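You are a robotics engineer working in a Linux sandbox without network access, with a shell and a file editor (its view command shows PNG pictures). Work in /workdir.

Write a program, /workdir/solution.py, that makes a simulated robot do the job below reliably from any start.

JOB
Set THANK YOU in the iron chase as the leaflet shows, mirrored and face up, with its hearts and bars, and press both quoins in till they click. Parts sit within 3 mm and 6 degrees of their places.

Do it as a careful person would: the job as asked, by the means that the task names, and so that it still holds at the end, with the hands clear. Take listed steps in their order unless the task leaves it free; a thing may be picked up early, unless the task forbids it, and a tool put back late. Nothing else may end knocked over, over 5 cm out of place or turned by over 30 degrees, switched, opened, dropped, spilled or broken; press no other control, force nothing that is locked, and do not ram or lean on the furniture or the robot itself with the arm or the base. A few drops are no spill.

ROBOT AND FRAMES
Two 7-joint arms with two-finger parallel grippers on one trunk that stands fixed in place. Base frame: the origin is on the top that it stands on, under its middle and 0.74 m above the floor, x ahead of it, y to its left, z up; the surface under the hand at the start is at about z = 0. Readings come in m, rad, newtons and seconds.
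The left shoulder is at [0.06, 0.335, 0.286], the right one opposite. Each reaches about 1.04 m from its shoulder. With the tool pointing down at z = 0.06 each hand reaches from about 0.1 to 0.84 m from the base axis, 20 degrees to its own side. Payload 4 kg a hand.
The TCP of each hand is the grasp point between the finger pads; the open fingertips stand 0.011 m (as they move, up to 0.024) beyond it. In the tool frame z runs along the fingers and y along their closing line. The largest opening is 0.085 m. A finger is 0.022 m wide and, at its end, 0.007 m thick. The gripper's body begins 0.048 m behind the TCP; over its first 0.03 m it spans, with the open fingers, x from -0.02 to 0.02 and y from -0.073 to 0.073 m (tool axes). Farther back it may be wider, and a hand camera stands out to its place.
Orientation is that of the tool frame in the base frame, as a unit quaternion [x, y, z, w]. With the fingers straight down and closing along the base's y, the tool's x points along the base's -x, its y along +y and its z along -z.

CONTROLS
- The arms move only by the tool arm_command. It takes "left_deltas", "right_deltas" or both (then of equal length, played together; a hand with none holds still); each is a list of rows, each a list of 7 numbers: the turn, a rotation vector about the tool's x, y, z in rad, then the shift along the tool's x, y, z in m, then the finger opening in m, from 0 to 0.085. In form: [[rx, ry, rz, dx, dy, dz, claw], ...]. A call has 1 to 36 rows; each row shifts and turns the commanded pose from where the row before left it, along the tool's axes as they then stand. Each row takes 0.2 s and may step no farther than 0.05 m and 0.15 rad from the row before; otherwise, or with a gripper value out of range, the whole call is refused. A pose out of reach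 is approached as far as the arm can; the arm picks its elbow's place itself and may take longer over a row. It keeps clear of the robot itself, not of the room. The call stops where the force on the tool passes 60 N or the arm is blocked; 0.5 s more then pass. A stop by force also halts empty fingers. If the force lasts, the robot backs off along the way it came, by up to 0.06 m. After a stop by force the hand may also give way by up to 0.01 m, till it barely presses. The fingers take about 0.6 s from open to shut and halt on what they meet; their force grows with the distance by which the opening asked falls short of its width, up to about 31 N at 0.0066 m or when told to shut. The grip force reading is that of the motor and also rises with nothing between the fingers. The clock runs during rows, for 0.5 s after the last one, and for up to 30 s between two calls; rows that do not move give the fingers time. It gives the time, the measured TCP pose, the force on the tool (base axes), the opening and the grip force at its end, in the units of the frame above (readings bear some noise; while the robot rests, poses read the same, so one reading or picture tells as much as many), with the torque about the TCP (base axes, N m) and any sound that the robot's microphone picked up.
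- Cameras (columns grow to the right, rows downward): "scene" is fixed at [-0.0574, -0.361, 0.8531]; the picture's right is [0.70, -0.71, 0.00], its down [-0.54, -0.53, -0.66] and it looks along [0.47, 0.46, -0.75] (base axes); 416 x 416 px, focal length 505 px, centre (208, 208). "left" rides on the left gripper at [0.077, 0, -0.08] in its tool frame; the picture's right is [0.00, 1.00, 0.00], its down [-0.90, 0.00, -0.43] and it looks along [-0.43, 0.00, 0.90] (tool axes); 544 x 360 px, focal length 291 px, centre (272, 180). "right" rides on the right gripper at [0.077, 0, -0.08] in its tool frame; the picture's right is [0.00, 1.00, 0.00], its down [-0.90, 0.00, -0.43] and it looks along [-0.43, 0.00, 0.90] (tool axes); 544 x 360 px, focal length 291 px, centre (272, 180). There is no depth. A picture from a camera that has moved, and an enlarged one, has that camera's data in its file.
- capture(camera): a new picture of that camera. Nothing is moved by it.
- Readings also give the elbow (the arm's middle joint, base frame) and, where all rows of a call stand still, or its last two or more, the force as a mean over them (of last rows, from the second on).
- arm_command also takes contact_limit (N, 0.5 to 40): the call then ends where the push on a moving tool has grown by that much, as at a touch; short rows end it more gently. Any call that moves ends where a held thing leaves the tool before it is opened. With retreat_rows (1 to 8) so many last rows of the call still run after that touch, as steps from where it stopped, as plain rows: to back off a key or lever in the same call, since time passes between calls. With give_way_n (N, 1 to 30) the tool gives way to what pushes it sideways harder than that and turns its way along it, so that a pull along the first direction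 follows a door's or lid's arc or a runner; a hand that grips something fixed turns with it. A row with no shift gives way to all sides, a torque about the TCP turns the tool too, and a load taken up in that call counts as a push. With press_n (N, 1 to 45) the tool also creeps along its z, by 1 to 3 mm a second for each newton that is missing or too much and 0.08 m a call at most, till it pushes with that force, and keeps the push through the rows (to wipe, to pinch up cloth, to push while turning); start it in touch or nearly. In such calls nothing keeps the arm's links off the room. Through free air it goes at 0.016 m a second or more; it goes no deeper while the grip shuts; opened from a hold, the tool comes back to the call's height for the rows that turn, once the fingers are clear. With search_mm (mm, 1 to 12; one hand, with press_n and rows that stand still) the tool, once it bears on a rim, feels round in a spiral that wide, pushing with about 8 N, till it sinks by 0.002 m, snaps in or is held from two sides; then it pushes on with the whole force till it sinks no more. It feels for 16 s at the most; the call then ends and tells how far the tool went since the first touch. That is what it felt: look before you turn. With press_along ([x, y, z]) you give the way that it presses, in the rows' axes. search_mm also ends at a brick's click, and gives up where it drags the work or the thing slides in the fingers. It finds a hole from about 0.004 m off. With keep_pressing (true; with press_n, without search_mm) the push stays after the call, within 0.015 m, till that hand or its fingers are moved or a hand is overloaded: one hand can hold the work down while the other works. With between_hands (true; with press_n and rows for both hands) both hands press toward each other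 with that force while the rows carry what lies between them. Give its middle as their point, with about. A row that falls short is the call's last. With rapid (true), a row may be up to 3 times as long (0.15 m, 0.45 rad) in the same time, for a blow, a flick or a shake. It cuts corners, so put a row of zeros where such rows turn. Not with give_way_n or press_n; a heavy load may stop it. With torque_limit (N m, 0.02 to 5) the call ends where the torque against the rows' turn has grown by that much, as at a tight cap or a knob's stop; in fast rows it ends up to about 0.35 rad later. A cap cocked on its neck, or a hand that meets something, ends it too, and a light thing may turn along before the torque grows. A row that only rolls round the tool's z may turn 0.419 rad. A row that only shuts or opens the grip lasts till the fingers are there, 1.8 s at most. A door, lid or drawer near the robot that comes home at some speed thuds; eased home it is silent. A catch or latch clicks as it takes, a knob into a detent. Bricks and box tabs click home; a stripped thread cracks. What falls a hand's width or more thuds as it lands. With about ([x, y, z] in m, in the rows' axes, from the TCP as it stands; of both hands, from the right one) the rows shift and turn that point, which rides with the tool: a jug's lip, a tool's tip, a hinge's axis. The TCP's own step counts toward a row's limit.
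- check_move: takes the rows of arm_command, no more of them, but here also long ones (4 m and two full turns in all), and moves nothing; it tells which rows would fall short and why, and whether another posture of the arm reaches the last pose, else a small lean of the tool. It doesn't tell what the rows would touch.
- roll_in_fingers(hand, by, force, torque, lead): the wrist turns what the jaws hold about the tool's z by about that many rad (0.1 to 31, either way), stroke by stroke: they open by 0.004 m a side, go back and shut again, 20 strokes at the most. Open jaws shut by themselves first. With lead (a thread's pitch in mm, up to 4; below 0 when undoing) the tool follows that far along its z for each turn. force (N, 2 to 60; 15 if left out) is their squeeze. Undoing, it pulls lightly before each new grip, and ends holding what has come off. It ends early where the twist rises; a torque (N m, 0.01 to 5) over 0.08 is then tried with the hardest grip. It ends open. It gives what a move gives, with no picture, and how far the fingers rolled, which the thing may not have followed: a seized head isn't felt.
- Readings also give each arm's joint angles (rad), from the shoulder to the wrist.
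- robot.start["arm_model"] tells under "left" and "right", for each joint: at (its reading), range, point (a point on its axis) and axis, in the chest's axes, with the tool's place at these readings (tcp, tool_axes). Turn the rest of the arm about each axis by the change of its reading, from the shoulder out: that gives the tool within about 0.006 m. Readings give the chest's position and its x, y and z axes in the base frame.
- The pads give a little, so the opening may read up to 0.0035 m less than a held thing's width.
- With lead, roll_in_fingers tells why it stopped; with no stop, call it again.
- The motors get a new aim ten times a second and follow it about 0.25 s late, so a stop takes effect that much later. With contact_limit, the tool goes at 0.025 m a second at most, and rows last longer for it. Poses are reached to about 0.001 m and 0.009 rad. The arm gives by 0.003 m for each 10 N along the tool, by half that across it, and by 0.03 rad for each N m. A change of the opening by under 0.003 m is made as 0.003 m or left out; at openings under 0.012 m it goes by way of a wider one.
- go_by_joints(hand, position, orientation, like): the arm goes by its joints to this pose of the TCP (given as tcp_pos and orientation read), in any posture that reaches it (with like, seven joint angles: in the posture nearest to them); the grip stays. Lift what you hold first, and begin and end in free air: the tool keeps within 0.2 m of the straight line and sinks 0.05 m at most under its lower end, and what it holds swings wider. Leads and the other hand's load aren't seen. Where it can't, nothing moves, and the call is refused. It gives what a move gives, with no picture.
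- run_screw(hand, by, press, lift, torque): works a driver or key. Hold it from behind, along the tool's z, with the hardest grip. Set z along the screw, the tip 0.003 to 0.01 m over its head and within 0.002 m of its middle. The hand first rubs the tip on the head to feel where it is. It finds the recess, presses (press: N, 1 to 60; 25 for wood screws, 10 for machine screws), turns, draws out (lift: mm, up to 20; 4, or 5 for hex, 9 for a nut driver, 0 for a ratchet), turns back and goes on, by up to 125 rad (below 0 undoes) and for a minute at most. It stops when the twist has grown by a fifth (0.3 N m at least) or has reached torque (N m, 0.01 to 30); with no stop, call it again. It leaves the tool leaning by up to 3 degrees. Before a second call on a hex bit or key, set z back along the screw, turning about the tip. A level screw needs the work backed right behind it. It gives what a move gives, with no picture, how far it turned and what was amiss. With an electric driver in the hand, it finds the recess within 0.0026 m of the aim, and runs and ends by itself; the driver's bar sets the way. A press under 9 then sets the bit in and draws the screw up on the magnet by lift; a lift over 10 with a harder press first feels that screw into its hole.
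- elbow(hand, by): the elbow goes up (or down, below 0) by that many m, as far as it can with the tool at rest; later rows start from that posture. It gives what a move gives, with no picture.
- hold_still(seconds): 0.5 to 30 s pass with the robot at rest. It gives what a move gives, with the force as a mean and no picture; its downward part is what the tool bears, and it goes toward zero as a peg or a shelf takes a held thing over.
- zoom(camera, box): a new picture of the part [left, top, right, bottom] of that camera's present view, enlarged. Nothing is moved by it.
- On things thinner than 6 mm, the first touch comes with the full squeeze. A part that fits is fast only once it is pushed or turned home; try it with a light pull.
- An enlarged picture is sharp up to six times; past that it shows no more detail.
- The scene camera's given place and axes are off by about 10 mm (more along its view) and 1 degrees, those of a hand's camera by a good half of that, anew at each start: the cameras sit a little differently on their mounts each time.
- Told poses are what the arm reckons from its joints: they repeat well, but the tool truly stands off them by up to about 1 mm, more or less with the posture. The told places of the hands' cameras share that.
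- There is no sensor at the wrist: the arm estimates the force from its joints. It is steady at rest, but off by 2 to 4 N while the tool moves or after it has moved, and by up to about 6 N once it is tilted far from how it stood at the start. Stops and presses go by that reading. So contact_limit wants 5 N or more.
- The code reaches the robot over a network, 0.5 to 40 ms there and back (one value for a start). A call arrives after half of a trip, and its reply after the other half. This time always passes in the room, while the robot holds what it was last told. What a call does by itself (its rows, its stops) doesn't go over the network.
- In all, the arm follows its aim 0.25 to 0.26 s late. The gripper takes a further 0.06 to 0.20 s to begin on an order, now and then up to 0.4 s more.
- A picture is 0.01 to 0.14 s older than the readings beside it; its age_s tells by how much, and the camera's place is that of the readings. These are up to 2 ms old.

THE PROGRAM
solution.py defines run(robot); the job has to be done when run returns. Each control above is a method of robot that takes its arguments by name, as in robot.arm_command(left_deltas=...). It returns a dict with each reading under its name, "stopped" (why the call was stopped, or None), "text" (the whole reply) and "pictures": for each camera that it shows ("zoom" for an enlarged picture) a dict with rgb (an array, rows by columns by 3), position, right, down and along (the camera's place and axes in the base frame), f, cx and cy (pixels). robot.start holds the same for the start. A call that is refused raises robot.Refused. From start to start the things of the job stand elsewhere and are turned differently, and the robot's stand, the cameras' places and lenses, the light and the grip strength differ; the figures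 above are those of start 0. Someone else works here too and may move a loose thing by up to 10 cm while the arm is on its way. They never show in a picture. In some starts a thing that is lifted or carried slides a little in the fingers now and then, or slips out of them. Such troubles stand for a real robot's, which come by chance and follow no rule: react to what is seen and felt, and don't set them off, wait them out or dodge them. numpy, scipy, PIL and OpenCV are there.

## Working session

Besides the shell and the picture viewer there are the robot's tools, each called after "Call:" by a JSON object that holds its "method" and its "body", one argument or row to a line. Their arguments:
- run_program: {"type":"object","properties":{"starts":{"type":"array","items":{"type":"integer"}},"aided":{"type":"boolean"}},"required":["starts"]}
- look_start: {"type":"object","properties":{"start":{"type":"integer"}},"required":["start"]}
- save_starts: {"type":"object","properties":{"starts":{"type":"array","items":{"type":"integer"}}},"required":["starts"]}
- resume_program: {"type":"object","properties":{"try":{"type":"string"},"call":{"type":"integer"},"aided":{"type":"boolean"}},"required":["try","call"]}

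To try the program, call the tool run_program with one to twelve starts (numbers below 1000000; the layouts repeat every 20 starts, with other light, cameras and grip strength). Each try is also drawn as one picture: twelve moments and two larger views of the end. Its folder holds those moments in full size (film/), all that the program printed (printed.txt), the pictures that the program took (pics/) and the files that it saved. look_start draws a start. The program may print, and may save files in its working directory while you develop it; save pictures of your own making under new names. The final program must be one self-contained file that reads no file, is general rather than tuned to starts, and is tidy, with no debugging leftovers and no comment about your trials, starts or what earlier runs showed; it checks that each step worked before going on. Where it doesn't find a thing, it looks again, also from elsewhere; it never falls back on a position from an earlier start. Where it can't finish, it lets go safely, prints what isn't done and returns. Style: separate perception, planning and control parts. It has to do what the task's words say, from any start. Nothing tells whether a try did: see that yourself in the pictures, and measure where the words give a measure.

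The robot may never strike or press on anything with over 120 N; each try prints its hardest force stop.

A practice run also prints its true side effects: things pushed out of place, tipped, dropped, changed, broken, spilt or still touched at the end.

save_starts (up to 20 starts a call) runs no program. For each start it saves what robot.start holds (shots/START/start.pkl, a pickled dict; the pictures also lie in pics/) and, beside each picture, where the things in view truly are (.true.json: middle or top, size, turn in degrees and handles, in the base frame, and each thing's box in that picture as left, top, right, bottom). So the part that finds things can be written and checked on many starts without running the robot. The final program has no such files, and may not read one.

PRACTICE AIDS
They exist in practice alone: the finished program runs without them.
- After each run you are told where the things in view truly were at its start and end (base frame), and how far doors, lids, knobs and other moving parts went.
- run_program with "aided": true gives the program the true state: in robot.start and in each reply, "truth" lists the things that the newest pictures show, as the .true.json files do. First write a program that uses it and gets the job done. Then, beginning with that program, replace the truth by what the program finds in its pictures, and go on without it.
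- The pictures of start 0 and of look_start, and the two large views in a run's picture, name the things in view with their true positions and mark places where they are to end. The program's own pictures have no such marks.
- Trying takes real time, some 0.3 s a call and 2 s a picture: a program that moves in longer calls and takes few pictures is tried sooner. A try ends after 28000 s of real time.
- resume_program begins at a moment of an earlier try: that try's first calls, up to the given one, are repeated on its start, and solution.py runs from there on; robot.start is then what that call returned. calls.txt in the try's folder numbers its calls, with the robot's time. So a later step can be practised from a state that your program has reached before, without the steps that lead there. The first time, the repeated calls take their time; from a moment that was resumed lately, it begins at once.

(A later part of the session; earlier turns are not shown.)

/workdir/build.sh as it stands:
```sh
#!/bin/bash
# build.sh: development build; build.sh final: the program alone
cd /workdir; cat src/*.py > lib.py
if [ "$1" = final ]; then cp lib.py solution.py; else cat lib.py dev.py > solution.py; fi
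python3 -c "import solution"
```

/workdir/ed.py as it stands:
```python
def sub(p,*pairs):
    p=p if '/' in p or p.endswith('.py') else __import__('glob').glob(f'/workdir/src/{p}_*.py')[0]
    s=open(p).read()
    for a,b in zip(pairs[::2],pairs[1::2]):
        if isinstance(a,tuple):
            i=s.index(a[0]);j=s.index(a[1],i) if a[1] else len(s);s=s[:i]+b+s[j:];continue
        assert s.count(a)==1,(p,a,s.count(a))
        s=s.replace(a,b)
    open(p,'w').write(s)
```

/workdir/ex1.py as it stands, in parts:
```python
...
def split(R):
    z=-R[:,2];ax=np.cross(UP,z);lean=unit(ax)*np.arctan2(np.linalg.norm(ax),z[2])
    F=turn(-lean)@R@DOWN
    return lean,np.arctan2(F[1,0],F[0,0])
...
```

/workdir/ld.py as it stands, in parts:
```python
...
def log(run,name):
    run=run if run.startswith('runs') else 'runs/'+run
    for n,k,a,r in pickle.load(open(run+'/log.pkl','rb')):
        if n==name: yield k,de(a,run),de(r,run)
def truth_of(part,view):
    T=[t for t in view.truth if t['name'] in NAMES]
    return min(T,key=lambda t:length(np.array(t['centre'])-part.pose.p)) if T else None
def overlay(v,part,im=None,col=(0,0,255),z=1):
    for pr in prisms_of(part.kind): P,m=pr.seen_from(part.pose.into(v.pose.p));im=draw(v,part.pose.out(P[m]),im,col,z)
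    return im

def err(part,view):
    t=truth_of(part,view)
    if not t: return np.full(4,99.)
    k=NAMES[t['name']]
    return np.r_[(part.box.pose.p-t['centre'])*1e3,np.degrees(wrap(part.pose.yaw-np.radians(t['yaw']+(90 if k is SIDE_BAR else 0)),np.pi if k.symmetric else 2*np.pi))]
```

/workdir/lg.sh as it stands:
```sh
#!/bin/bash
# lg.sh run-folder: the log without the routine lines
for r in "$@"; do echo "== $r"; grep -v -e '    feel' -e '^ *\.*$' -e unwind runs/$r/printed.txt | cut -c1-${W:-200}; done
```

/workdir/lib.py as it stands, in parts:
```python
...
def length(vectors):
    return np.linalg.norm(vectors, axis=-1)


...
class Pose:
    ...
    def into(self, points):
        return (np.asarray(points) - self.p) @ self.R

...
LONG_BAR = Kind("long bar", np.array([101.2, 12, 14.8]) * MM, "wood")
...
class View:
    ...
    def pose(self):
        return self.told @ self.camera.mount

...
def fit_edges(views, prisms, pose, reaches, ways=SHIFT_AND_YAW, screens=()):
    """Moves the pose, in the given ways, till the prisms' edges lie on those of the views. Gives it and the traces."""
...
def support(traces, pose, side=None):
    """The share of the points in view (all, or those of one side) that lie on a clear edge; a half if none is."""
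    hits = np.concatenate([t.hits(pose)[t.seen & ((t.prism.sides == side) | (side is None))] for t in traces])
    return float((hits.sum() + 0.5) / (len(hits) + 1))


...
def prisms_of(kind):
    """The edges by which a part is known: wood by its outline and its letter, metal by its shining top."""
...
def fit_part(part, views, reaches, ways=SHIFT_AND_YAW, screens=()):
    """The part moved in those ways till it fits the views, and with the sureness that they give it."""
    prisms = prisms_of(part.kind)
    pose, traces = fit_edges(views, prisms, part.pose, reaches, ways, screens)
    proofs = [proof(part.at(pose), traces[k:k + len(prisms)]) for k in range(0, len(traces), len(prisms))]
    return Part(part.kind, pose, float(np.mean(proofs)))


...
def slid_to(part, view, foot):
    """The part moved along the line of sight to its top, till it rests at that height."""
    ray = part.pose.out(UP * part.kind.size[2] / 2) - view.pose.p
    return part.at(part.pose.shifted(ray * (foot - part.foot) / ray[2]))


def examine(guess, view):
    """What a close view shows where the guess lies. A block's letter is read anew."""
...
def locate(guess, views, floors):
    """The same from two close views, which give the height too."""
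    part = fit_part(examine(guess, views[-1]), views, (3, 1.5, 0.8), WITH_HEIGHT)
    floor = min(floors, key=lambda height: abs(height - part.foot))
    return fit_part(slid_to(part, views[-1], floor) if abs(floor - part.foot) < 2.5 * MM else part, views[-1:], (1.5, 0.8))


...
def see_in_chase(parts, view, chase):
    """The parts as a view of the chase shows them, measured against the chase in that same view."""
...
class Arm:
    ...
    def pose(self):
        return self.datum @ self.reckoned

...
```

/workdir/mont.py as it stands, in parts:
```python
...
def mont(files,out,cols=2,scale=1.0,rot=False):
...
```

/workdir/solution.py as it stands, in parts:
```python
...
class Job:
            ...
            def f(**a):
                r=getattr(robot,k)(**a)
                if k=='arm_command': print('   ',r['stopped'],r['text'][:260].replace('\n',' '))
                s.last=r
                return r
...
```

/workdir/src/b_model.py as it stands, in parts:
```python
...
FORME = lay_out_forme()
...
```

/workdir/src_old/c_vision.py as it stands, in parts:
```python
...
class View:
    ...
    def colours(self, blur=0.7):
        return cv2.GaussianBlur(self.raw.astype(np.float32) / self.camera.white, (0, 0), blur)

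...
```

Call:
{"method": "resume_program", "body": {
  "try": "021_start6",
  "call": 590,
  "aided": true
}}

```text
start 6: the program ran to its end; ended at 747 s after 7 calls; force stops 0; side effects: none; picture: runs/022_start6/film.png
truly, at the start (base frame, m): letter k block middle [0.294, 0.07, 0.012], turned -104.0 degrees; letter n block middle [0.285, -0.05, 0.012], turned -130.0 degrees; letter a block middle [0.566, 0.215, 0.012], turned 12.0 degrees; letter h block middle [0.431, 0.41, 0.012], turned -86.0 degrees; letter t block middle [0.493, -0.047, 0.012], turned 12.0 degrees; heart block middle [0.534, 0.385, 0.012], turned -42.0 degrees; letter u block middle [0.439, 0.202, 0.017], turned 119.0 degrees; letter o block middle [0.199, 0.065, 0.012], turned -33.0 degrees; letter y block middle [0.289, 0.023, 0.012], turned -120.0 degrees; heart block middle [0.332, 0.208, 0.017], turned -41.0 degrees; long bar middle [0.329, -0.478, 0.008], turned -39.0 degrees; long bar middle [0.339, -0.244, 0.013], turned 34.0 degrees; side bar middle [0.453, -0.371, 0.013], turned -8.0 degrees; short steel quoin middle [0.207, -0.093, 0.01], turned -125.0 degrees; long brass quoin middle [0.15, -0.336, 0.01], turned 138.0 degrees; type forme leaflet middle [0.639, -0.03, 0.133], turned -90.0 degrees
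truly, at the end (base frame, m): letter h block middle [0.435, -0.034, 0.02], turned -90.0 degrees; letter t block middle [0.435, -0.053, 0.02], turned -90.0 degrees; heart block middle [0.397, -0.054, 0.02], turned -91.0 degrees; letter u block middle [0.397, 0.011, 0.02], turned -90.0 degrees; letter o block middle [0.398, -0.011, 0.02], turned -90.0 degrees; letter y block middle [0.397, -0.033, 0.02], turned -90.0 degrees; heart block middle [0.397, 0.03, 0.02], turned -90.0 degrees; long bar middle [0.416, -0.012, 0.016], turned -90.0 degrees; long bar middle [0.339, -0.244, 0.013], turned 34.0 degrees; side bar middle [0.453, -0.371, 0.013], turned -8.0 degrees; short steel quoin middle [0.207, -0.093, 0.01], turned -125.0 degrees; long brass quoin middle [0.15, -0.336, 0.01], turned 138.0 degrees; bar tray middle [0.402, -0.273, 0.005], turned -93.0 degrees; type forme leaflet middle [0.639, -0.03, 0.133], turned -90.0 degrees; wood type tray middle [0.388, 0.24, 0.005], turned -90.0 degrees; letter e block middle [0.456, 0.24, 0.017], turned -86.0 degrees
[[-0. -1. -0.]
 [-1.  0. -0.]
 [ 0. -0. -1.]]
start [393.3 -79.8  39.6] [('heart bl', array([398., -58.,  20.]), -91.0, 0), ('letter y', array([398., -32.,  20.]), -90.0, 0)]
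    None time: 744.9 left_tcp_pos: [0.3933, -0.0714, 0.0402] left_orientation: [-0.705, 0.71, -0.004, -0.003] left_contact_force: [1.0, -1.9, -2.2] left_torque: [-0.28, 0.12, -0.01] left_gripper_width: 0.0 left_gripper_force: 30.3 left_joint angles: [1.007, 0.808, 0.22
pushed [393.3 -71.4  40.2] [('heart bl', array([397., -52.,  20.]), -91.0, 1), ('letter y', array([398., -32.,  20.]), -91.0, 1)]
    None time: 746.0 left_tcp_pos: [0.3931, -0.0725, 0.039] left_orientation: [-0.705, 0.71, -0.002, -0.002] left_contact_force: [1.2, 0.9, -2.5] left_torque: [-0.21, 0.05, 0.09] left_gripper_width: 0.0 left_gripper_force: 30.1 left_joint angles: [1.012, 0.813, 0.227, 
back [393.1 -72.5  39. ] [('heart bl', array([397., -52.,  20.]), -90.0, 0), ('letter y', array([398., -32.,  20.]), -90.0, 0)]
    None time: 747.2 left_tcp_pos: [0.394, -0.0728, 0.0615] left_orientation: [-0.705, 0.71, -0.002, -0.002] left_contact_force: [0.6, 0.1, -0.6] left_torque: [-0.06, 0.19, -0.08] left_gripper_width: 0.0 left_gripper_force: 30.0 left_joint angles: [1.014, 0.777, 0.232,
up [394.  -72.8  61.5] [('heart bl', array([397., -54.,  20.]), -91.0, 0), ('letter y', array([397., -33.,  20.]), -90.0, 0)]
```

```bash
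cd /workdir; ./lg.sh 021_start7 | sed -n '/^\[223 /,/chase 3/p;/^\[391 /,/chase 7/p;/chase 10 /,$p' | cut -c1-150
```

```text
[223 239s] STOP stopped in row 8 (right hand): the held thing left the tool; the commanded pose is now the
A: stopped in row 8 (right hand): the held thing left the tool; the commanded pose is now the measured one
[230 244s] searched A 0.89 [250.  42.  13.]
[231 244s]   plan right final c0.4 lean 0 q [ 0.1  0.5 -0.8  2.3  0.   0.2  0.8]
[236 250s]   locate A 0.90 [250.  42.  11.] err [ 1.9  1.  -0.3] -0.4 tilt 0
[237 250s]   plan right final c0.3 lean 0 q [ 1.1  0.6 -0.1  1.9  0.1  0.7 -0.5]
[244 261s]   held 0.85 moved [-0.3 -0.1 -0. ] 0.0 err [ 0.9  1.5 -0.3] 0.8 tilt 0
[259 283s]     push A
[262 285s]   chase 3 A least 0.80 worst 0.7 err [ 2.6  0.9 -0.3] -0.7 tilt 0
[391 448s] STOP stopped in row 5 (left hand): the held thing left the tool; the commanded pose is now the 
heart: stopped in row 5 (left hand): the held thing left the tool; the commanded pose is now the measured one
[393 449s]   plan left final c0.1 lean 0 q [ 0.4  0.8  0.4  1.5 -0.3  1.  -0. ]
[398 454s]   locate heart 0.89 [405. 405.  11.] err [ 1.6  1.  -0.3] 0.1 tilt 0
[399 454s]   plan left final c0.1 lean 0 q [ 0.   0.5  0.3  2.1 -0.3  0.6  0.5]
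[405 464s] STOP stopped in row 6 (left hand): the held thing left the tool; the commanded pose is now the 
heart: stopped in row 6 (left hand): the held thing left the tool; the commanded pose is now the measured one
[411 468s] searched heart 0.85 [402. 321.  13.]
[412 468s]   plan left final c0.2 lean 0 q [-0.6  0.5 -0.4  2.1 -0.4  0.8  2.1]
[417 475s]   locate heart 0.84 [402. 320.  21.] err [1.9 0.6 0.3] -0.3 tilt 0
[418 475s]   plan left final c0.1 lean 0 q [ 0.2  0.4  0.2  2.2 -0.2  0.5  0.5]
[425 486s]   held 0.79 moved [-1.6  0.2  0. ] 0.0 err [0.5 0.7 1. ] -0.1 tilt 1
[441 509s]     push heart
[444 510s]   chase 7 heart least 0.70 worst 0.8 err [ 2.3  0.9 -0.3] -0.2 tilt 0
[559 674s]   chase 10 Y least 0.72 worst 9.1 err [ 2.9  0.8 -0.3] 0.5 tilt 0
[569 689s]     push Y
[575 697s]     push O
[581 705s]     push U
[587 713s]     push heart
[587 713s]     push long bar
[590 715s]   chase 10 Y least 0.37 worst 9.5 err [ 2.8  1.1 -0.3] 0.3 tilt 0
[593 719s]   chase 10 Y least 0.37 worst 9.7 err [ 3.   0.9 -0.3] 0.5 tilt 0
[605 736s]     push Y
[608 738s]   chase 9 Y least 0.63 worst 2.0 err [ 2.7  1.2 -0.3] -0.2 tilt 0
long bar: no way to take it
long bar: no way to take it
long bar: no way to take it
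[612 745s]   plan left STAGE [ 390.  -270.    10.6] c8.4 lean 20 q [ 0.4  0.5 -0.5  1.7  0.1  0.8  0.7]
[617 751s]   locate heart 0.94 [398. -19.  19.] err [ 1.5  1.1 -0.3] 0.2 tilt 0
[618 751s]   plan left STAGE [ 390.  -270.    10.6] c8.4 lean 20 q [ 0.2  0.6 -0.5  1.9  0.1  0.4  0.9]
[625 763s]   held 0.76 moved [0.7 0.7 0. ] 0.0 err [ 0.8  0.8 -0.1] 0.2 tilt 1
[631 770s]   plan left final c0.4 lean 0 q [ 0.8  0.9 -0.3  1.3  0.1  0.7  0.5]
[636 775s]   locate long bar 0.91 [ 132. -230.    7.] err [ 1.9  0.9 -0.6] -0.1 tilt 0
[637 775s]   plan left final c0.4 lean 0 q [ 1.2  0.8 -0.4  1.5  0.3  0.9  0.6]
[644 790s]   held 0.76 moved [ 2.1 -0.3  0. ] 0.0 err [ 0.1  0.9 -0.1] 0.7 tilt 0
[650 801s]   held 0.88 moved [ 3.7  0.  -5.1] 6.6 err [-2.4 -3.1 -0.1] -0.1 tilt 6
long bar: it met something on its way down
[656 809s]   plan left final c0.4 lean 0 q [ 1.2  0.8 -0.3  1.4  0.4  1.   0.6]
[661 813s]   locate long bar 0.84 [ 131. -232.    7.] err [-3.  -5.2 -0.6] 0.0 tilt 0
[662 813s]   plan left final c0.4 lean 0 q [ 1.2  0.8 -0.4  1.5  0.3  0.9  0.6]
[668 827s] STOP stopped in row 27 (left hand): the held thing left the tool; the commanded pose is now the
long bar: stopped in row 27 (left hand): the held thing left the tool; the commanded pose is now the measured one
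[677 837s] searched long bar 0.76 [ 383. -205.   10.]
[678 837s]   plan right final c1.1 lean 0 q [-0.4  0.5 -0.7  2.2 -0.3  0.5  1.6]
[683 846s]   locate long bar 0.87 [ 384. -205.    7.] err [ 2.7  0.7 -0.6] -0.1 tilt 180
[684 846s]   plan right final c1.0 lean 0 q [ 0.5  0.4  0.1  2.3 -0.1  0.5 -0.2]
long bar: the fingers met something on their way down
[691 856s]   plan right final c1.0 lean 0 q [ 0.5  0.4  0.1  2.3 -0.1  0.5 -0.2]
[695 859s]   locate long bar 0.88 [ 383. -205.    7.] err [ 2.3  0.5 -0.6] -0.1 tilt 180
[696 859s]   plan right final c1.0 lean 0 q [ 0.5  0.4  0.1  2.3 -0.1  0.4 -0.2]
long bar: the fingers met something on their way down
[702 868s]   plan right final c1.0 lean 0 q [ 0.5  0.4  0.1  2.3 -0.1  0.5 -0.2]
[706 872s]   locate long bar 0.89 [ 384. -206.    7.] err [ 2.7 -0.  -0.6] -0.1 tilt 180
[707 872s]   plan right final c1.0 lean 0 q [ 0.5  0.4  0.1  2.3 -0.1  0.4 -0.3]
long bar: the fingers met something on their way down
Not done: the long bar would not go in.
[712 881s] END cpu 67
```

```bash
cd /workdir && ./lg.sh 021_start3 | sed -n '/^\[228 /,/chase 4/p;/chase 5 T/,/chase 6/p' | grep -v CHECK | cut -c1-150; ./lg.sh 021_start2 | sed -n '/^\[177 /,/chase 2/p' | cut -c1-150
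```

```text
[228 259s] STOP stopped in row 10 (left hand): the held thing left the tool; the commanded pose is now the
H: stopped in row 10 (left hand): the held thing left the tool; the commanded pose is now the measured one
[236 265s] searched H 0.93 [352. 173.  13.]
[237 265s]   plan left final c0.6 lean 0 q [ 0.4  0.3  0.4  2.3 -0.9  0.8  2.3]
[242 272s]   locate H 0.94 [352. 173.  16.] err [-1.4 -0.2 -0.3] -0.2 tilt 0
[243 272s]   plan left final c0.5 lean 0 q [ 1.2  0.6  0.9  2.2 -0.7  0.7  0.4]
[250 284s]   held 0.83 moved [ 0.8 -0.   0. ] 0.0 err [ 0.3 -0.6 -0.3] 1.2 tilt 0
[265 307s]     push H
[268 308s]   chase 4 H least 0.90 worst 0.4 err [-1.4 -1.1 -0.3] 0.1 tilt 0
[300 351s]   chase 5 T least 0.88 worst 0.4 err [-1.7 -0.3 -0.3] -0.4 tilt 0
[301 351s]   plan left final c0.4 lean 0 q [ 1.   0.3  0.3  2.  -0.4  0.8  1.2]
[306 358s]   locate long bar 0.90 [ 415. -164.    7.] err [-1.4 -0.3 -0.6] -0.0 tilt 0
[307 358s]   plan left final c0.5 lean 0 q [ 1.   0.8 -0.   1.3  0.   1.   2.3]
[315 376s]   held 0.82 moved [12.3 -0.2 -2.1] 0.7 err [-0.6 13.2  1.7] -0.2 tilt 0
[329 403s]     push long bar
[332 405s]   chase 6 long bar least 0.39 worst 17.6 err [-0.2 12.7 -0.6] -0.1 tilt 0
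[177 184s] STOP stopped in row 18 (left hand): the held thing left the tool; the commanded pose is now the
N: stopped in row 18 (left hand): the held thing left the tool; the commanded pose is now the measured one
[183 188s] searched N 0.80 [421. 138.  13.]
[184 188s]   plan left final c0.0 lean 0 q [ 0.1  0.4 -0.1  2.1 -0.7  0.7  1.9]
[189 195s]   locate N 0.97 [421. 140.  11.] err [-0.5 -1.3 -0.3] -0.0 tilt 0
[190 195s]   plan left final c0.0 lean 0 q [ 0.6  0.5  0.2  2.  -0.2  0.7  1.2]
[197 206s]   held 0.86 moved [-0.  -0.6 -0. ] 0.0 err [-0.6 -1.1 -0.3] 1.1 tilt 0
[212 228s]     push N
[215 230s]   chase 2 N least 0.87 worst 0.2 err [-0.9 -1.2 -0.3] 0.5 tilt 0
```

```bash
cd /workdir && cat > s12.py <<'E'
# s12.py run:call ... : overlays of locate / see_held / see_in_chase at these calls
from ld import *
import sys
ims=[]
for arg in sys.argv[1:]:
    run,c=arg.split(':')
    for name in ('locate','see_held','see_in_chase','see_fallen'):
        for k,a,r in log(run,name):
            if k!=int(c): continue
            for v in a[1] if isinstance(a[1],list) else [a[1]]:
                im=None
                if name=='see_held': im=overlay(v,a[0],im,(0,255,0))
                for p,s in zip(r,FORME) if isinstance(r,list) else [(r,None)]:
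                    im=overlay(v,p,im)
                    if s and (p.sure<0.7 or length(a[2].into(p.pose.p)-s.pose.p)>0.0012): print(k,p.kind.name,round(p.sure,2),((a[2].into(p.pose.p)-s.pose.p)*1e3).round(1),err(p,v).round(1))
                ims.append(im)
mont(ims,'v/m.png',2)
E
python3 s12.py 021_start3:315 021_start3:332 021_start7:559 021_start7:590 021_start7:661
```

```text
332 long bar 0.39 [17.6  0.8 -0. ] [-0.2 12.7 -0.6 -0.1]
559 long bar 0.8 [ 0.6 -5.  -0. ] [ 1.9  1.2 -0.6  0.2]
559 heart 0.82 [-0.1 -5.6 -0. ] [ 2.6  1.2 -0.3  0. ]
559 U 0.89 [ 0.1 -5.6 -0. ] [ 2.6  0.7 -0.3 -0.3]
559 O 0.92 [ 0.1 -5.8 -0. ] [ 2.3  1.5 -0.3 -0.5]
559 Y 0.92 [ 3.7 -8.3 -0. ] [ 2.9  0.8 -0.3  0.5]
590 H 0.65 [ 0.7  0.3 -0. ] [ 2.8  0.8 -0.3 -0.4]
590 long bar 0.37 [ 0.6 -3.9 -0. ] [-1.   1.1 -0.6 -0.6]
590 Y 0.93 [ 9.4 -1.4 -0. ] [ 2.8  1.1 -0.3  0.3]
```

View /workdir/v/m.png

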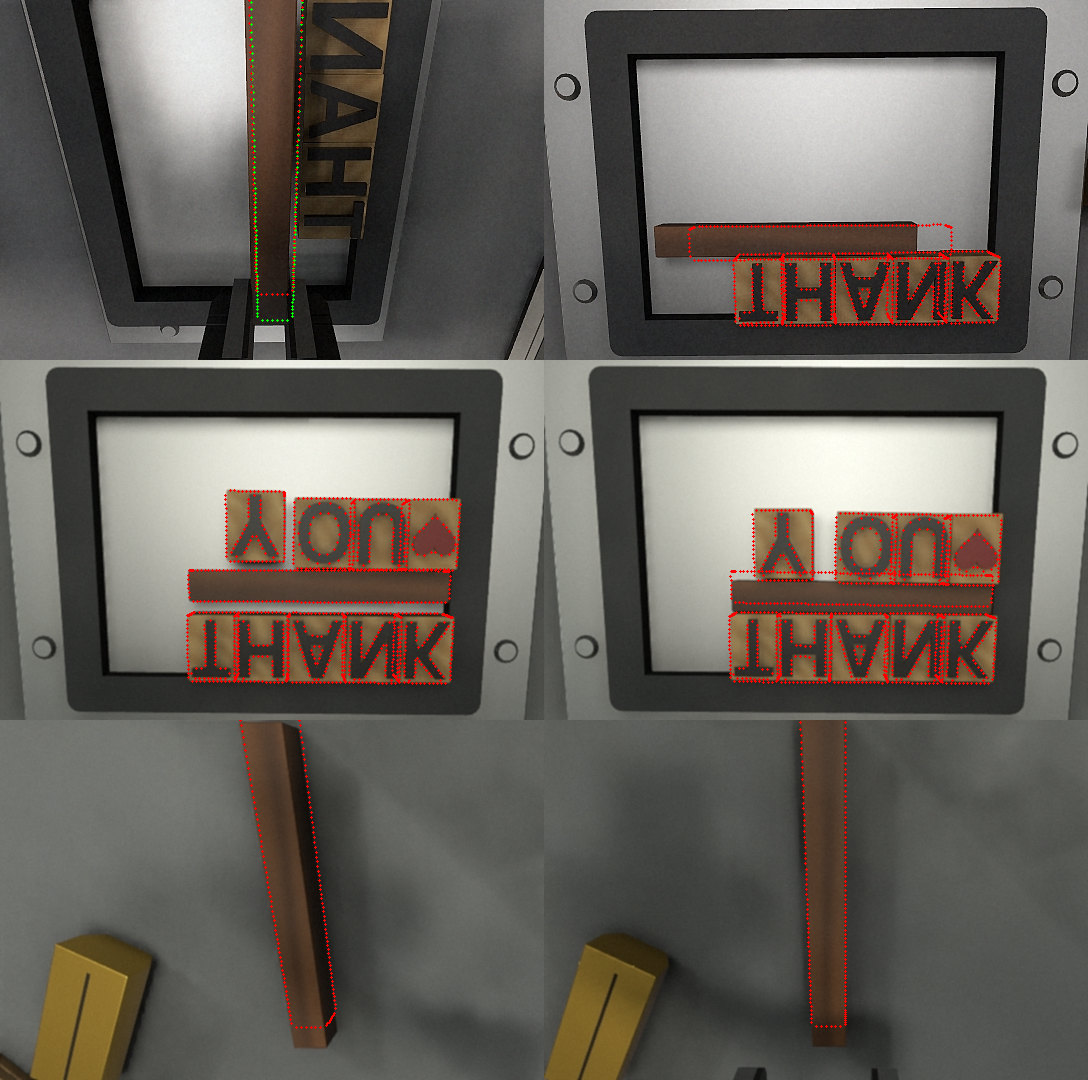

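```bash
cd /workdir && cat > s13.py <<'E'
from ld import *
import sys
for run in sorted(glob.glob('runs/02[01]_*')):
    E=[(k,a[0],a[1],r) for k,a,r in log(run,'see_held')]
    e=np.array([err(p,v) for k,p,v,r in E]);m=np.median(e,0)
    print(run,len(E),'bias',m.round(1))
    for (k,p,v,r),x in zip(E,e):
        d=(x-m)[:3]@v.tool.R;t=truth_of(p,v);f=(err(r,v)-m)[:3]@v.tool.R
        if length(d)>2.0 or t['tilt']>1 or length(f)>2 or p.kind.slotted: print('   ',k,p.kind.name,'prior',d.round(1),'yaw',x[3].round(1),'tilt',t['tilt'],'fit',f.round(1),round(r.sure,2))
E
python3 s13.py
```

```text
runs/020_start0 15 bias [-0.7  0.1  0.   0.1]
    226 H prior [ 0.6 -0.3 -2.3] yaw -0.0 tilt 0 fit [ 0.4  0.1 -2.3] 0.76
    291 long bar prior [-0.7  0.3 -3.1] yaw -0.0 tilt 4 fit [-0.9  0.4 -3.1] 0.82
    355 U prior [-1.2 -0.6 -2.2] yaw -0.0 tilt 0 fit [ 0.4 -0.2 -2.2] 0.76
    579 brass quoin prior [ 0.3 -0.2 -0.1] yaw -0.5 tilt 0 fit [-1.5  0.4 -0.1] 0.87
    600 steel quoin prior [-0.9 -0.9 -0.5] yaw 0.1 tilt 0 fit [ 1.4 -0.6 -0.5] 0.57
runs/020_start3 12 bias [-0.5 -0.5 -0.2 -0.2]
    169 N prior [ 1.1 -0.8 -3.1] yaw 0.0 tilt 0 fit [ 2.4 -0.4 -3.1] 0.75
    202 A prior [-2.2 -0.6  0.2] yaw 0.5 tilt 0 fit [-0.3 -0.8  0.2] 0.87
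    332 heart prior [ 0.9 -0.4  0.3] yaw -0.4 tilt 0 fit [-2.9 -0.4  2.2] 0.85
    429 Y prior [ 1.3  0.9 -2.9] yaw -0.4 tilt 0 fit [ 3.  -0.1 -2.9] 0.79
runs/021_start1 4 bias [-0.1 -0.5  0.4  0.2]
runs/021_start2 11 bias [-1.1 -0.5 -0.1  0.1]
    460 Y prior [ 0.8  0.7 -0.9] yaw -0.3 tilt 1 fit [ 1.7 -0.7 -0.9] 0.93
    493 heart prior [ 1.2 -0.3 -4.9] yaw -0.1 tilt 1 fit [-2.9 -0.4  1.3] 0.77
runs/021_start3 19 bias [-0.3  0.4  0.   0. ]
    197 A prior [-1.3 -1.7 -2.4] yaw 0.0 tilt 0 fit [ 1.8 -0.6 -2.4] 0.92
    250 H prior [-1.9  0.7  0.3] yaw 1.2 tilt 0 fit [-1.   0.6  0.3] 0.83
    315 long bar prior [ 0.5 -0.1  0.5] yaw -0.2 tilt 0 fit [12.8 -0.3 -1.6] 0.82
    356 long bar prior [-0.7  0.4  0.5] yaw -0.3 tilt 1 fit [-2.4  0.4  0.5] 0.86
    571 heart prior [ 0.7 -0.  -0.2] yaw -0.1 tilt 0 fit [-3.5 -0.1  2.2] 0.9
    713 heart prior [-1.1  0.7 -1.6] yaw -0.2 tilt 2 fit [-1.9  0.5  0.9] 0.93
    1322 side bar prior [-1.7 -1.4 -0. ] yaw 0.0 tilt 0 fit [-1.6 -0.5 -0. ] 0.62
    1354 brass quoin prior [ 1.6  0.2 -0.5] yaw 0.1 tilt 0 fit [ 0.6  0.1 -0.5] 0.66
    1376 steel quoin prior [ 2.7 -0.1 -0.1] yaw -0.2 tilt 0 fit [ 1.2 -0.2 -0.1] 0.85
runs/021_start4 5 bias [-0.9  0.6 -0.1 -0. ]
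runs/021_start5 15 bias [-0.6 -0.1  0.1  0. ]
    130 K prior [-1.2 -2.   0.3] yaw 1.1 tilt 1 fit [-0.9 -1.   0.3] 0.94
    252 H prior [-0.  -2.1  0.6] yaw 0.0 tilt 1 fit [-1.4 -1.   0.6] 0.91
    349 heart prior [-2.8 -0.2  0.8] yaw 0.3 tilt 1 fit [-0.4  0.2  0.8] 0.85
    381 U prior [-2.6 -0.3  0.5] yaw 0.0 tilt 0 fit [-0.6  0.1  0.5] 0.92
    579 brass quoin prior [-0.   0.6 -0. ] yaw -0.6 tilt 0 fit [-0.2  0.4 -0. ] 0.67
    600 steel quoin prior [ 0.3 -0.   0.6] yaw -0.1 tilt 0 fit [ 0.7 -0.5  0.6] 0.86
runs/021_start6 23 bias [ 0.5  2.2 -0.3  0. ]
    166 N prior [2.6 0.2 0.2] yaw 1.2 tilt 1 fit [ 0.8 -0.2  0.2] 0.79
    198 A prior [-0.   0.9 -0.9] yaw -0.3 tilt 0 fit [-1.6  1.6 -0.9] 0.56
    481 U prior [ 2.  -0.  -0.9] yaw -0.3 tilt 0 fit [ 1.6 -0.6 -0.9] 0.9
    545 Y prior [-1.9 -0.6  0.2] yaw -0.2 tilt 1 fit [-2.  -0.3  0.2] 0.8
    694 heart prior [0.5 0.8 0.6] yaw 0.5 tilt 4 fit [-1.1  0.8  1.1] 0.87
    719 heart prior [ 1.1 -0.4  0.1] yaw -0.8 tilt 5 fit [-1.5 -0.4  1.3] 0.9
    744 heart prior [0.8 0.7 0.1] yaw 0.4 tilt 2 fit [-1.   0.7  1.3] 0.89
    770 heart prior [2.2 0.9 0.7] yaw 0.2 tilt 13 fit [-1.6  0.9  1.1] 0.81
runs/021_start7 13 bias [ 0.5  0.5 -0.1  0.1]
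    182 N prior [ 2.2  0.  -0. ] yaw 0.4 tilt 0 fit [-0.5  0.1 -0. ] 0.82
    650 long bar prior [0.9 0.  5. ] yaw -0.1 tilt 6 fit [ 4.6  0.  -0. ] 0.88
runs/021_start8 15 bias [ 0.1 -0.  -0.1  0. ]
    332 heart prior [-0.6 -0.2  0. ] yaw 0.9 tilt 1 fit [-2.5 -0.6  2.9] 0.86
    612 brass quoin prior [ 1.2 -0.9  0.1] yaw 0.1 tilt 0 fit [0.9 0.  0.1] 0.8
    634 steel quoin prior [ 0.3  0.1 -0. ] yaw 0.6 tilt 0 fit [ 1.1 -0.2 -0. ] 0.93
```

```bash
cd /workdir && cat s3.py s7.py
```

```text
from ld import *
import sys
ims=[]
for run in sys.argv[1:]:
  for k,a,r in log(run,'locate'):
    n=locate(*a)
    w=fit_part(n,a[1],(1.5,.8),WITH_HEIGHT)
    _,tr=fit_edges(a[1],prisms_of(n.kind),n.pose,(.8,))
    print(run,k,n.kind.name,f'{r.sure:.2f}->{n.sure:.2f}',err(n,a[1][-1]),'dz %.2f'%((w.foot-n.foot)*1e3),np.array([support([t],n.pose) for t in tr]))
    ims.append(overlay(a[1][-1],n,z=1))
mont(ims[1:18:3],'v/m.png',2)
from ld import *
import sys
T={};F=[]
for run in sys.argv[1:]:
  for k,a,r in log(run,'examine'):
    n=examine(*a);e=err(n,a[1]);t=truth_of(n,a[1])
    ok=length(e[:2])<7 and abs(e[3])<8 and NAMES[t['name']] is n.kind
    if ok: T.setdefault(n.kind.name,[]).append(round(n.sure,2))
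    elif n.sure>.4: F.append((run[4:],k,n.kind.name,round(n.sure,2),(n.pose.p[:2]*1e3).round(),t['name'] if length(e[:2])<15 else '',e.round() if length(e[:2])<15 else ''))
for k in sorted(T): print(k,sorted(T[k]))
for f in sorted(F,key=lambda f:-f[3])[:25]: print(*f)
```

```bash
cd /workdir && python3 - <<'E'
from ed import sub
sub('c',"    slope = np.gradient(colours, stride / grain, axis=1) / (colours.mean((1, 2), keepdims=True) + 30)\n",
"    slope = np.gradient(colours, stride / grain, axis=1) / (colours.mean((1, 2), keepdims=True) + 30)\n    if prism.tone is not None and prism.tone.sum() == 0 and VAR(prism):\n        slope = np.gradient(np.log(colours + OFF), stride / grain, axis=1)\n")
E
./build.sh; cat > s14.py <<'E'
import lib,sys
from ld import *
runs=['021_start%d'%k for k in (2,3,5,6,7,8)]
L=[(run,k,a) for run in runs for k,a,r in log(run,'locate') if r.sure>0.5]
C=[(run,k,a) for run in runs for k,a,r in list(log(run,'see_in_chase'))[5:15:3]]
V={'lin':(lambda p:False,0),'sil15':(lambda p:isinstance(p,Silhouette),15),'sil6':(lambda p:isinstance(p,Silhouette),6),'all15':(lambda p:True,15)}
for name in sys.argv[1:]:
    lib.VAR,lib.OFF=V[name]
    R={}
    for run,k,a in L:
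        n=locate(*a);R.setdefault(run,[]).append((n.kind,n.sure,err(n,a[1][-1])))
    for grp,f in (('block',lambda k:bool(k.face)),('bar',lambda k:k is LONG_BAR)):
        E=np.array([np.r_[s,e-np.median([x[2] for x in rs],0)*[1,1,0,0]] for rs in R.values() for k,s,e in rs if f(k)])
        print(name,'locate',grp,len(E),'sure',np.percentile(E[:,0],[0,5,50]),'xy',np.percentile(length(E[:,1:3]),[50,90,100]),'z',np.abs(E[:,3]).max().round(1),'yaw',np.percentile(abs(E[:,4]),[90,100]))
    G={}
    for run,k,a in C:
        ps=list(see_in_chase(*a));es=np.array([err(p,a[1]) for p in ps]);m=np.median(es,0)*[1,1,0,0]
        for p,e in zip(ps,es): G.setdefault('block' if p.kind.face else p.kind.name,[]).append(np.r_[p.sure,e-m])
    for grp in('block','long bar'):
        E=np.array(G[grp]);print(name,'chase',grp,len(E),'sure',np.percentile(E[:,0],[0,5,50]),'xy',np.percentile(length(E[:,1:3]),[50,90,100]),'yaw',np.percentile(abs(E[:,4]),[90,100]))
E
(python3 s14.py lin sil6 > v/a.txt & python3 s14.py sil15 all15 > v/b.txt; wait); cat v/a.txt v/b.txt
```

```text
lin locate block 76 sure [0.63 0.73 0.93] xy [0.49 0.94 2.94] z 4.7 yaw [0.57 1.99]
lin locate bar 27 sure [0.78 0.84 0.91] xy [0.35 0.99 7.84] z 0.6 yaw [0.4  0.44]
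lin chase block 155 sure [0.12 0.71 0.91] xy [ 0.35  0.65 16.15] yaw [ 0.41 26.57]
lin chase long bar 23 sure [0.37 0.4  0.89] xy [ 0.58  3.12 12.93] yaw [0.61 1.6 ]
sil6 locate block 76 sure [0.64 0.75 0.93] xy [0.48 0.93 2.77] z 4.7 yaw [0.54 2.17]
sil6 locate bar 27 sure [0.56 0.57 0.85] xy [0.36 1.   4.06] z 0.6 yaw [0.4  0.45]
sil6 chase block 155 sure [0.15 0.6  0.85] xy [ 0.4   0.7  15.78] yaw [ 0.79 24.76]
sil6 chase long bar 23 sure [0.45 0.55 0.92] xy [ 0.31  0.68 12.71] yaw [0.26 0.45]
sil15 locate block 76 sure [0.64 0.76 0.93] xy [0.47 0.93 2.78] z 4.7 yaw [0.53 2.15]
sil15 locate bar 27 sure [0.6  0.63 0.85] xy [0.35 1.01 4.13] z 0.6 yaw [0.4  0.45]
sil15 chase block 155 sure [0.13 0.64 0.86] xy [ 0.39  0.73 15.66] yaw [ 0.88 25.15]
sil15 chase long bar 23 sure [0.43 0.5  0.92] xy [ 0.24  0.63 13.29] yaw [0.34 0.58]
all15 locate block 76 sure [0.34 0.48 0.63] xy [0.47 0.94 2.51] z 4.7 yaw [0.55 1.31]
all15 locate bar 27 sure [0.6  0.63 0.85] xy [0.36 1.02 4.12] z 0.6 yaw [0.4  0.45]
all15 chase block 155 sure [0.31 0.47 0.64] xy [ 0.46  0.95 17.75] yaw [ 0.74 25.21]
all15 chase long bar 23 sure [0.43 0.5  0.92] xy [ 0.33  0.69 12.93] yaw [0.34 0.58]
```

```bash
cd /workdir && cat > s15.py <<'E'
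import lib,sys
from ld import *
lib.VAR,lib.OFF=(lambda p:isinstance(p,Silhouette) and not p.letter),10
runs=['021_start%d'%k for k in (2,3,4,5,6,7,8)]
ims=[];seen=set()
for run in runs:
  for k,a,r in log(run,'locate'):
    if r.sure<0.5: continue
    e=err(r,a[1][-1])
    if r.kind.face:
        if abs(e[2])>1.5 or r.sure<0.68: print(run,k,r.kind.name,round(r.sure,2),e);ims.append(overlay(a[1][-1],r))
    elif r.kind is LONG_BAR:
        n=locate(*a);v=a[1][-1]
        if n.sure<0.75 and (run,round(n.pose.p[0],2)) not in seen:
            seen.add((run,round(n.pose.p[0],2)))
            _,tr=fit_edges([v],prisms_of(n.kind),n.pose,(.8,));s=tr[0].prism.sides[tr[0].seen]
            print(run,k,round(r.sure,2),round(n.sure,2),err(n,v),{int(i):round(support(tr,n.pose,i),2) for i in set(s)});ims.append(overlay(v,n))
mont(ims[:8],'v/m.png',2)
E
python3 s15.py
```

```text
021_start2 485 heart 0.63 [ 1.64 -0.43  4.7   1.99]
021_start4 334 0.93 0.7 [-0.48 -1.43 -0.6   0.65] {12: 0.67, 4: 0.91, 7: 0.53}
021_start7 683 0.87 0.57 [ 2.66  0.85 -0.6   0.05] {12: 0.93, 4: 0.22, 7: 0.96}
```

View /workdir/v/m.png

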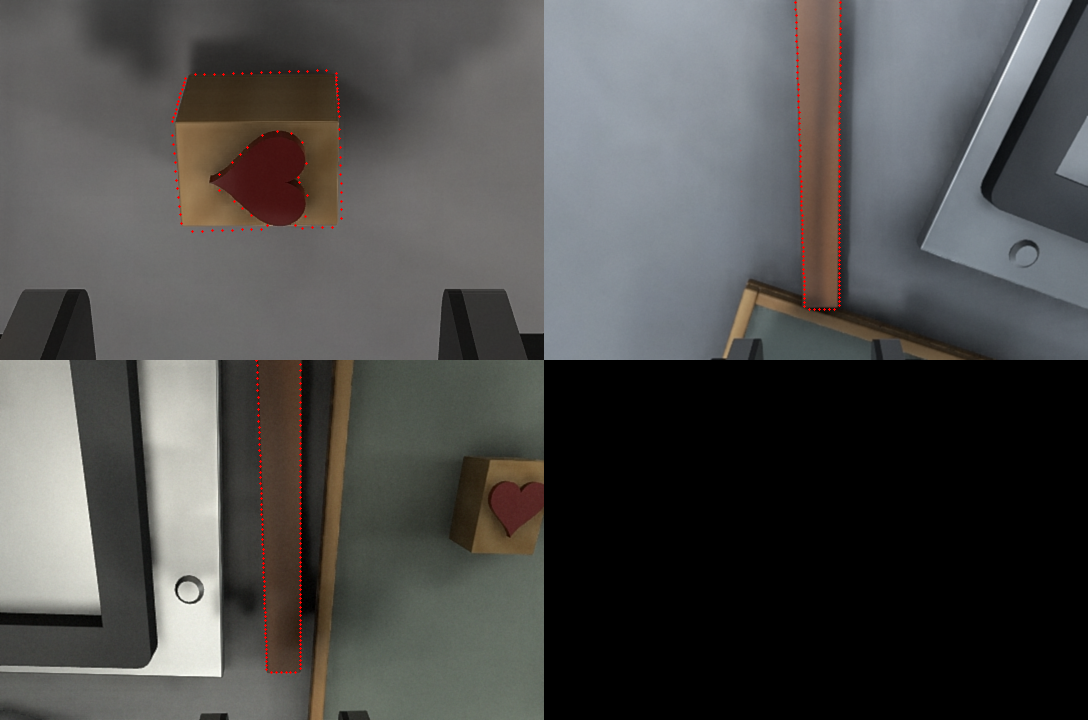

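```bash
cd /workdir && ./lg.sh 021_start3 | sed -n '/^\[332 /,/chase 7/p' | grep -v CHECK | cut -c1-150 | head -40; python3 - <<'E'
from ld import *
ims=[]
for k,a,r in log('021_start3','guess_parts'):
    if k>370 and len(ims)<2: ims.append(a[0].raw[...,::-1]);print(k,[t for t in a[0].truth if t['name']=='long bar'])
mont(ims,'v/m.png',2)
E
```

```text
[332 405s]   chase 6 long bar least 0.39 worst 17.6 err [-0.2 12.7 -0.6] -0.1 tilt 0
[335 408s]   chase 6 long bar least 0.49 worst 17.0 err [-0.7 13.3 -0.6] -0.2 tilt 0
[337 412s]   plan right final c1.7 lean 10 q [ 0.2  0.2  0.5  1.6 -0.1  1.4  2. ]
[342 417s]   locate long bar 0.91 [ 291. -361.   12.] err [-1.6 -0.6 -0.6] -0.3 tilt 0
[343 417s]   plan right final c1.0 lean 10 q [ 0.5  0.5  0.6  2.2 -0.3  0.7  0.7]
[350 428s]   held 0.82 moved [ 1.1  0.5 -0. ] 0.0 err [-0.8  0.3  0.1] 0.0 tilt 0
[356 437s]   held 0.86 moved [-1.7  0.   0. ] 0.0 err [-2.5 -0.9 -0.1] -0.3 tilt 1
long bar: it met something on its way down
[362 445s]   plan right final c1.0 lean 10 q [ 0.5  0.5  0.6  2.2 -0.3  0.7  0.7]
[367 449s]   locate long bar 0.91 [ 291. -361.   12.] err [-1.9 -0.6 -0.6] -0.2 tilt 0
[368 449s]   plan right final c1.0 lean 10 q [ 0.5  0.5  0.6  2.2 -0.3  0.7  0.7]
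[373 456s] STOP stopped in row 5 (right hand): the held thing left the tool; the commanded pose is now the
long bar: stopped in row 5 (right hand): the held thing left the tool; the commanded pose is now the measured one
long bar: it was not found
[514 628s] searched long bar 0.79 [365. -42.  15.]
[515 628s]   plan left final c3.3 lean 10 q [-0.2  0.5 -1.3  2.3  0.6  0.4  0.2]
[520 635s]   locate long bar 0.78 [365. -41.  15.] err [-1.2  0.7 -0.6] 0.4 tilt 0
[521 635s]   plan left final c2.7 lean 10 q [ 0.4  0.8 -0.9  1.7  0.7  0.8  0.1]
[529 646s]   held 0.82 moved [0.2 0.4 0. ] 0.0 err [-0.3  0.2 -0.7] 0.1 tilt 0
[544 670s]     push long bar
[547 672s]   chase 6 long bar least 0.79 worst 1.5 err [-0.6 -0.2 -0.6] -0.1 tilt 0
[552 681s]     push long bar
[555 682s]   chase 6 long bar least 0.86 worst 0.2 err [-0.9 -0.7 -0.6] 0.2 tilt 0
[558 690s]   plan right final c1.8 lean 10 q [-0.3  0.2 -0.   1.6  0.   1.4  1.8]
[563 697s]   locate heart 0.77 [105.  47.  11.] err [-1.8 -0.  -0.3] 0.2 tilt 0
[564 697s]   plan right final c0.8 lean 10 q [ 0.9  0.7 -0.7  1.9  0.4  0.8  2. ]
[571 709s]   held 0.90 moved [-4.2 -0.1  2.4] 3.9 err [-0.5 -2.7 -2.8] -0.2 tilt 0
[586 732s]     push heart
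[589 734s]   chase 7 heart least 0.79 worst 0.6 err [-1.2 -0.3 -0.3] -0.6 tilt 0
378 [{'name': 'long bar', 'centre': [0.366, -0.042, 0.016], 'size': [0.101, 0.012, 0.015], 'yaw': -90.0, 'tilt': 0, 'foot_top_z': [0.008, 0.023]}, {'name': 'long bar', 'centre': [0.298, -0.357, 0.013], 'size': [0.101, 0.012, 0.015], 'yaw': -158.0, 'tilt': 0, 'foot_top_z': [0.005, 0.02]}]
382 [{'name': 'long bar', 'centre': [0.366, -0.042, 0.016], 'size': [0.101, 0.012, 0.015], 'yaw': -90.0, 'tilt': 0, 'foot_top_z': [0.008, 0.023]}, {'name': 'long bar', 'centre': [0.298, -0.357, 0.013], 'size': [0.101, 0.012, 0.015], 'yaw': -158.0, 'tilt': 0, 'foot_top_z': [0.005, 0.02]}]
```

View /workdir/v/m.png

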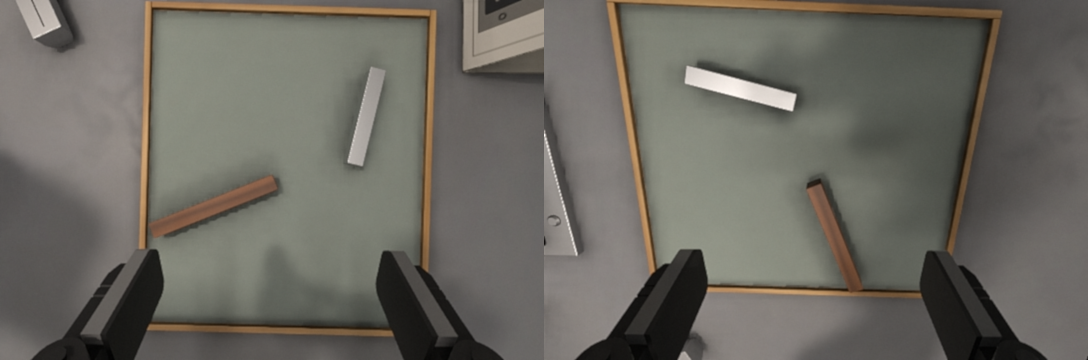

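```bash
cd /workdir && cat > s16.py <<'E'
import lib
from ld import *
ims=[]
for var in (False,True):
  lib.VAR,lib.OFF=(lambda p:var and isinstance(p,Silhouette) and not p.letter),20
  for k,a,r in log('021_start3','guess_parts'):
    if 370<k<383:
        for g in r:
            if g.kind is LONG_BAR: g=slid_to(g,a[0],.0025);print(k,'guess',err(g,a[0]),fit_part(g,[a[0]],(4,2.5,1.5)).sure)
  for k,a,r in log('021_start3','examine'):
    if 370<k<385 and r.kind is LONG_BAR:
        n=examine(*a);v=a[1];_,tr=fit_edges([v],prisms_of(n.kind),n.pose,(.8,));s=tr[0].prism.sides[tr[0].seen]
        print(k,round(n.sure,2),err(n,v),{int(i):round(support(tr,n.pose,i),2) for i in set(s)});ims.append(overlay(v,n))
mont(ims[:4],'v/m.png',2)
E
python3 s16.py
```

```text
378 guess [-1.47 -1.95 -3.1  -2.  ] 0.4815186707562953
382 guess [-3.79 -1.8  -3.1  -2.  ] 0.6902490595589513
379 0.37 [-1.23 -1.14 -3.1  -0.07] {13: 0.57, 12: 0.1, 4: 0.79, 7: 0.8}
383 0.6 [-6.92 -2.16 -3.1   0.06] {2: 0.52, 12: 0.43, 13: 0.53, 7: 0.67}
378 guess [-1.47 -1.95 -3.1  -2.  ] 0.37375278302011383
382 guess [-3.79 -1.8  -3.1  -2.  ] 0.7886916492569389
379 0.37 [-2.93 -1.88 -3.1  -0.13] {13: 0.11, 12: 0.84, 4: 0.54, 7: 0.63}
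383 0.75 [-5.68 -1.83 -3.1   0.05] {2: 0.87, 12: 0.59, 13: 0.32, 7: 0.9}
```

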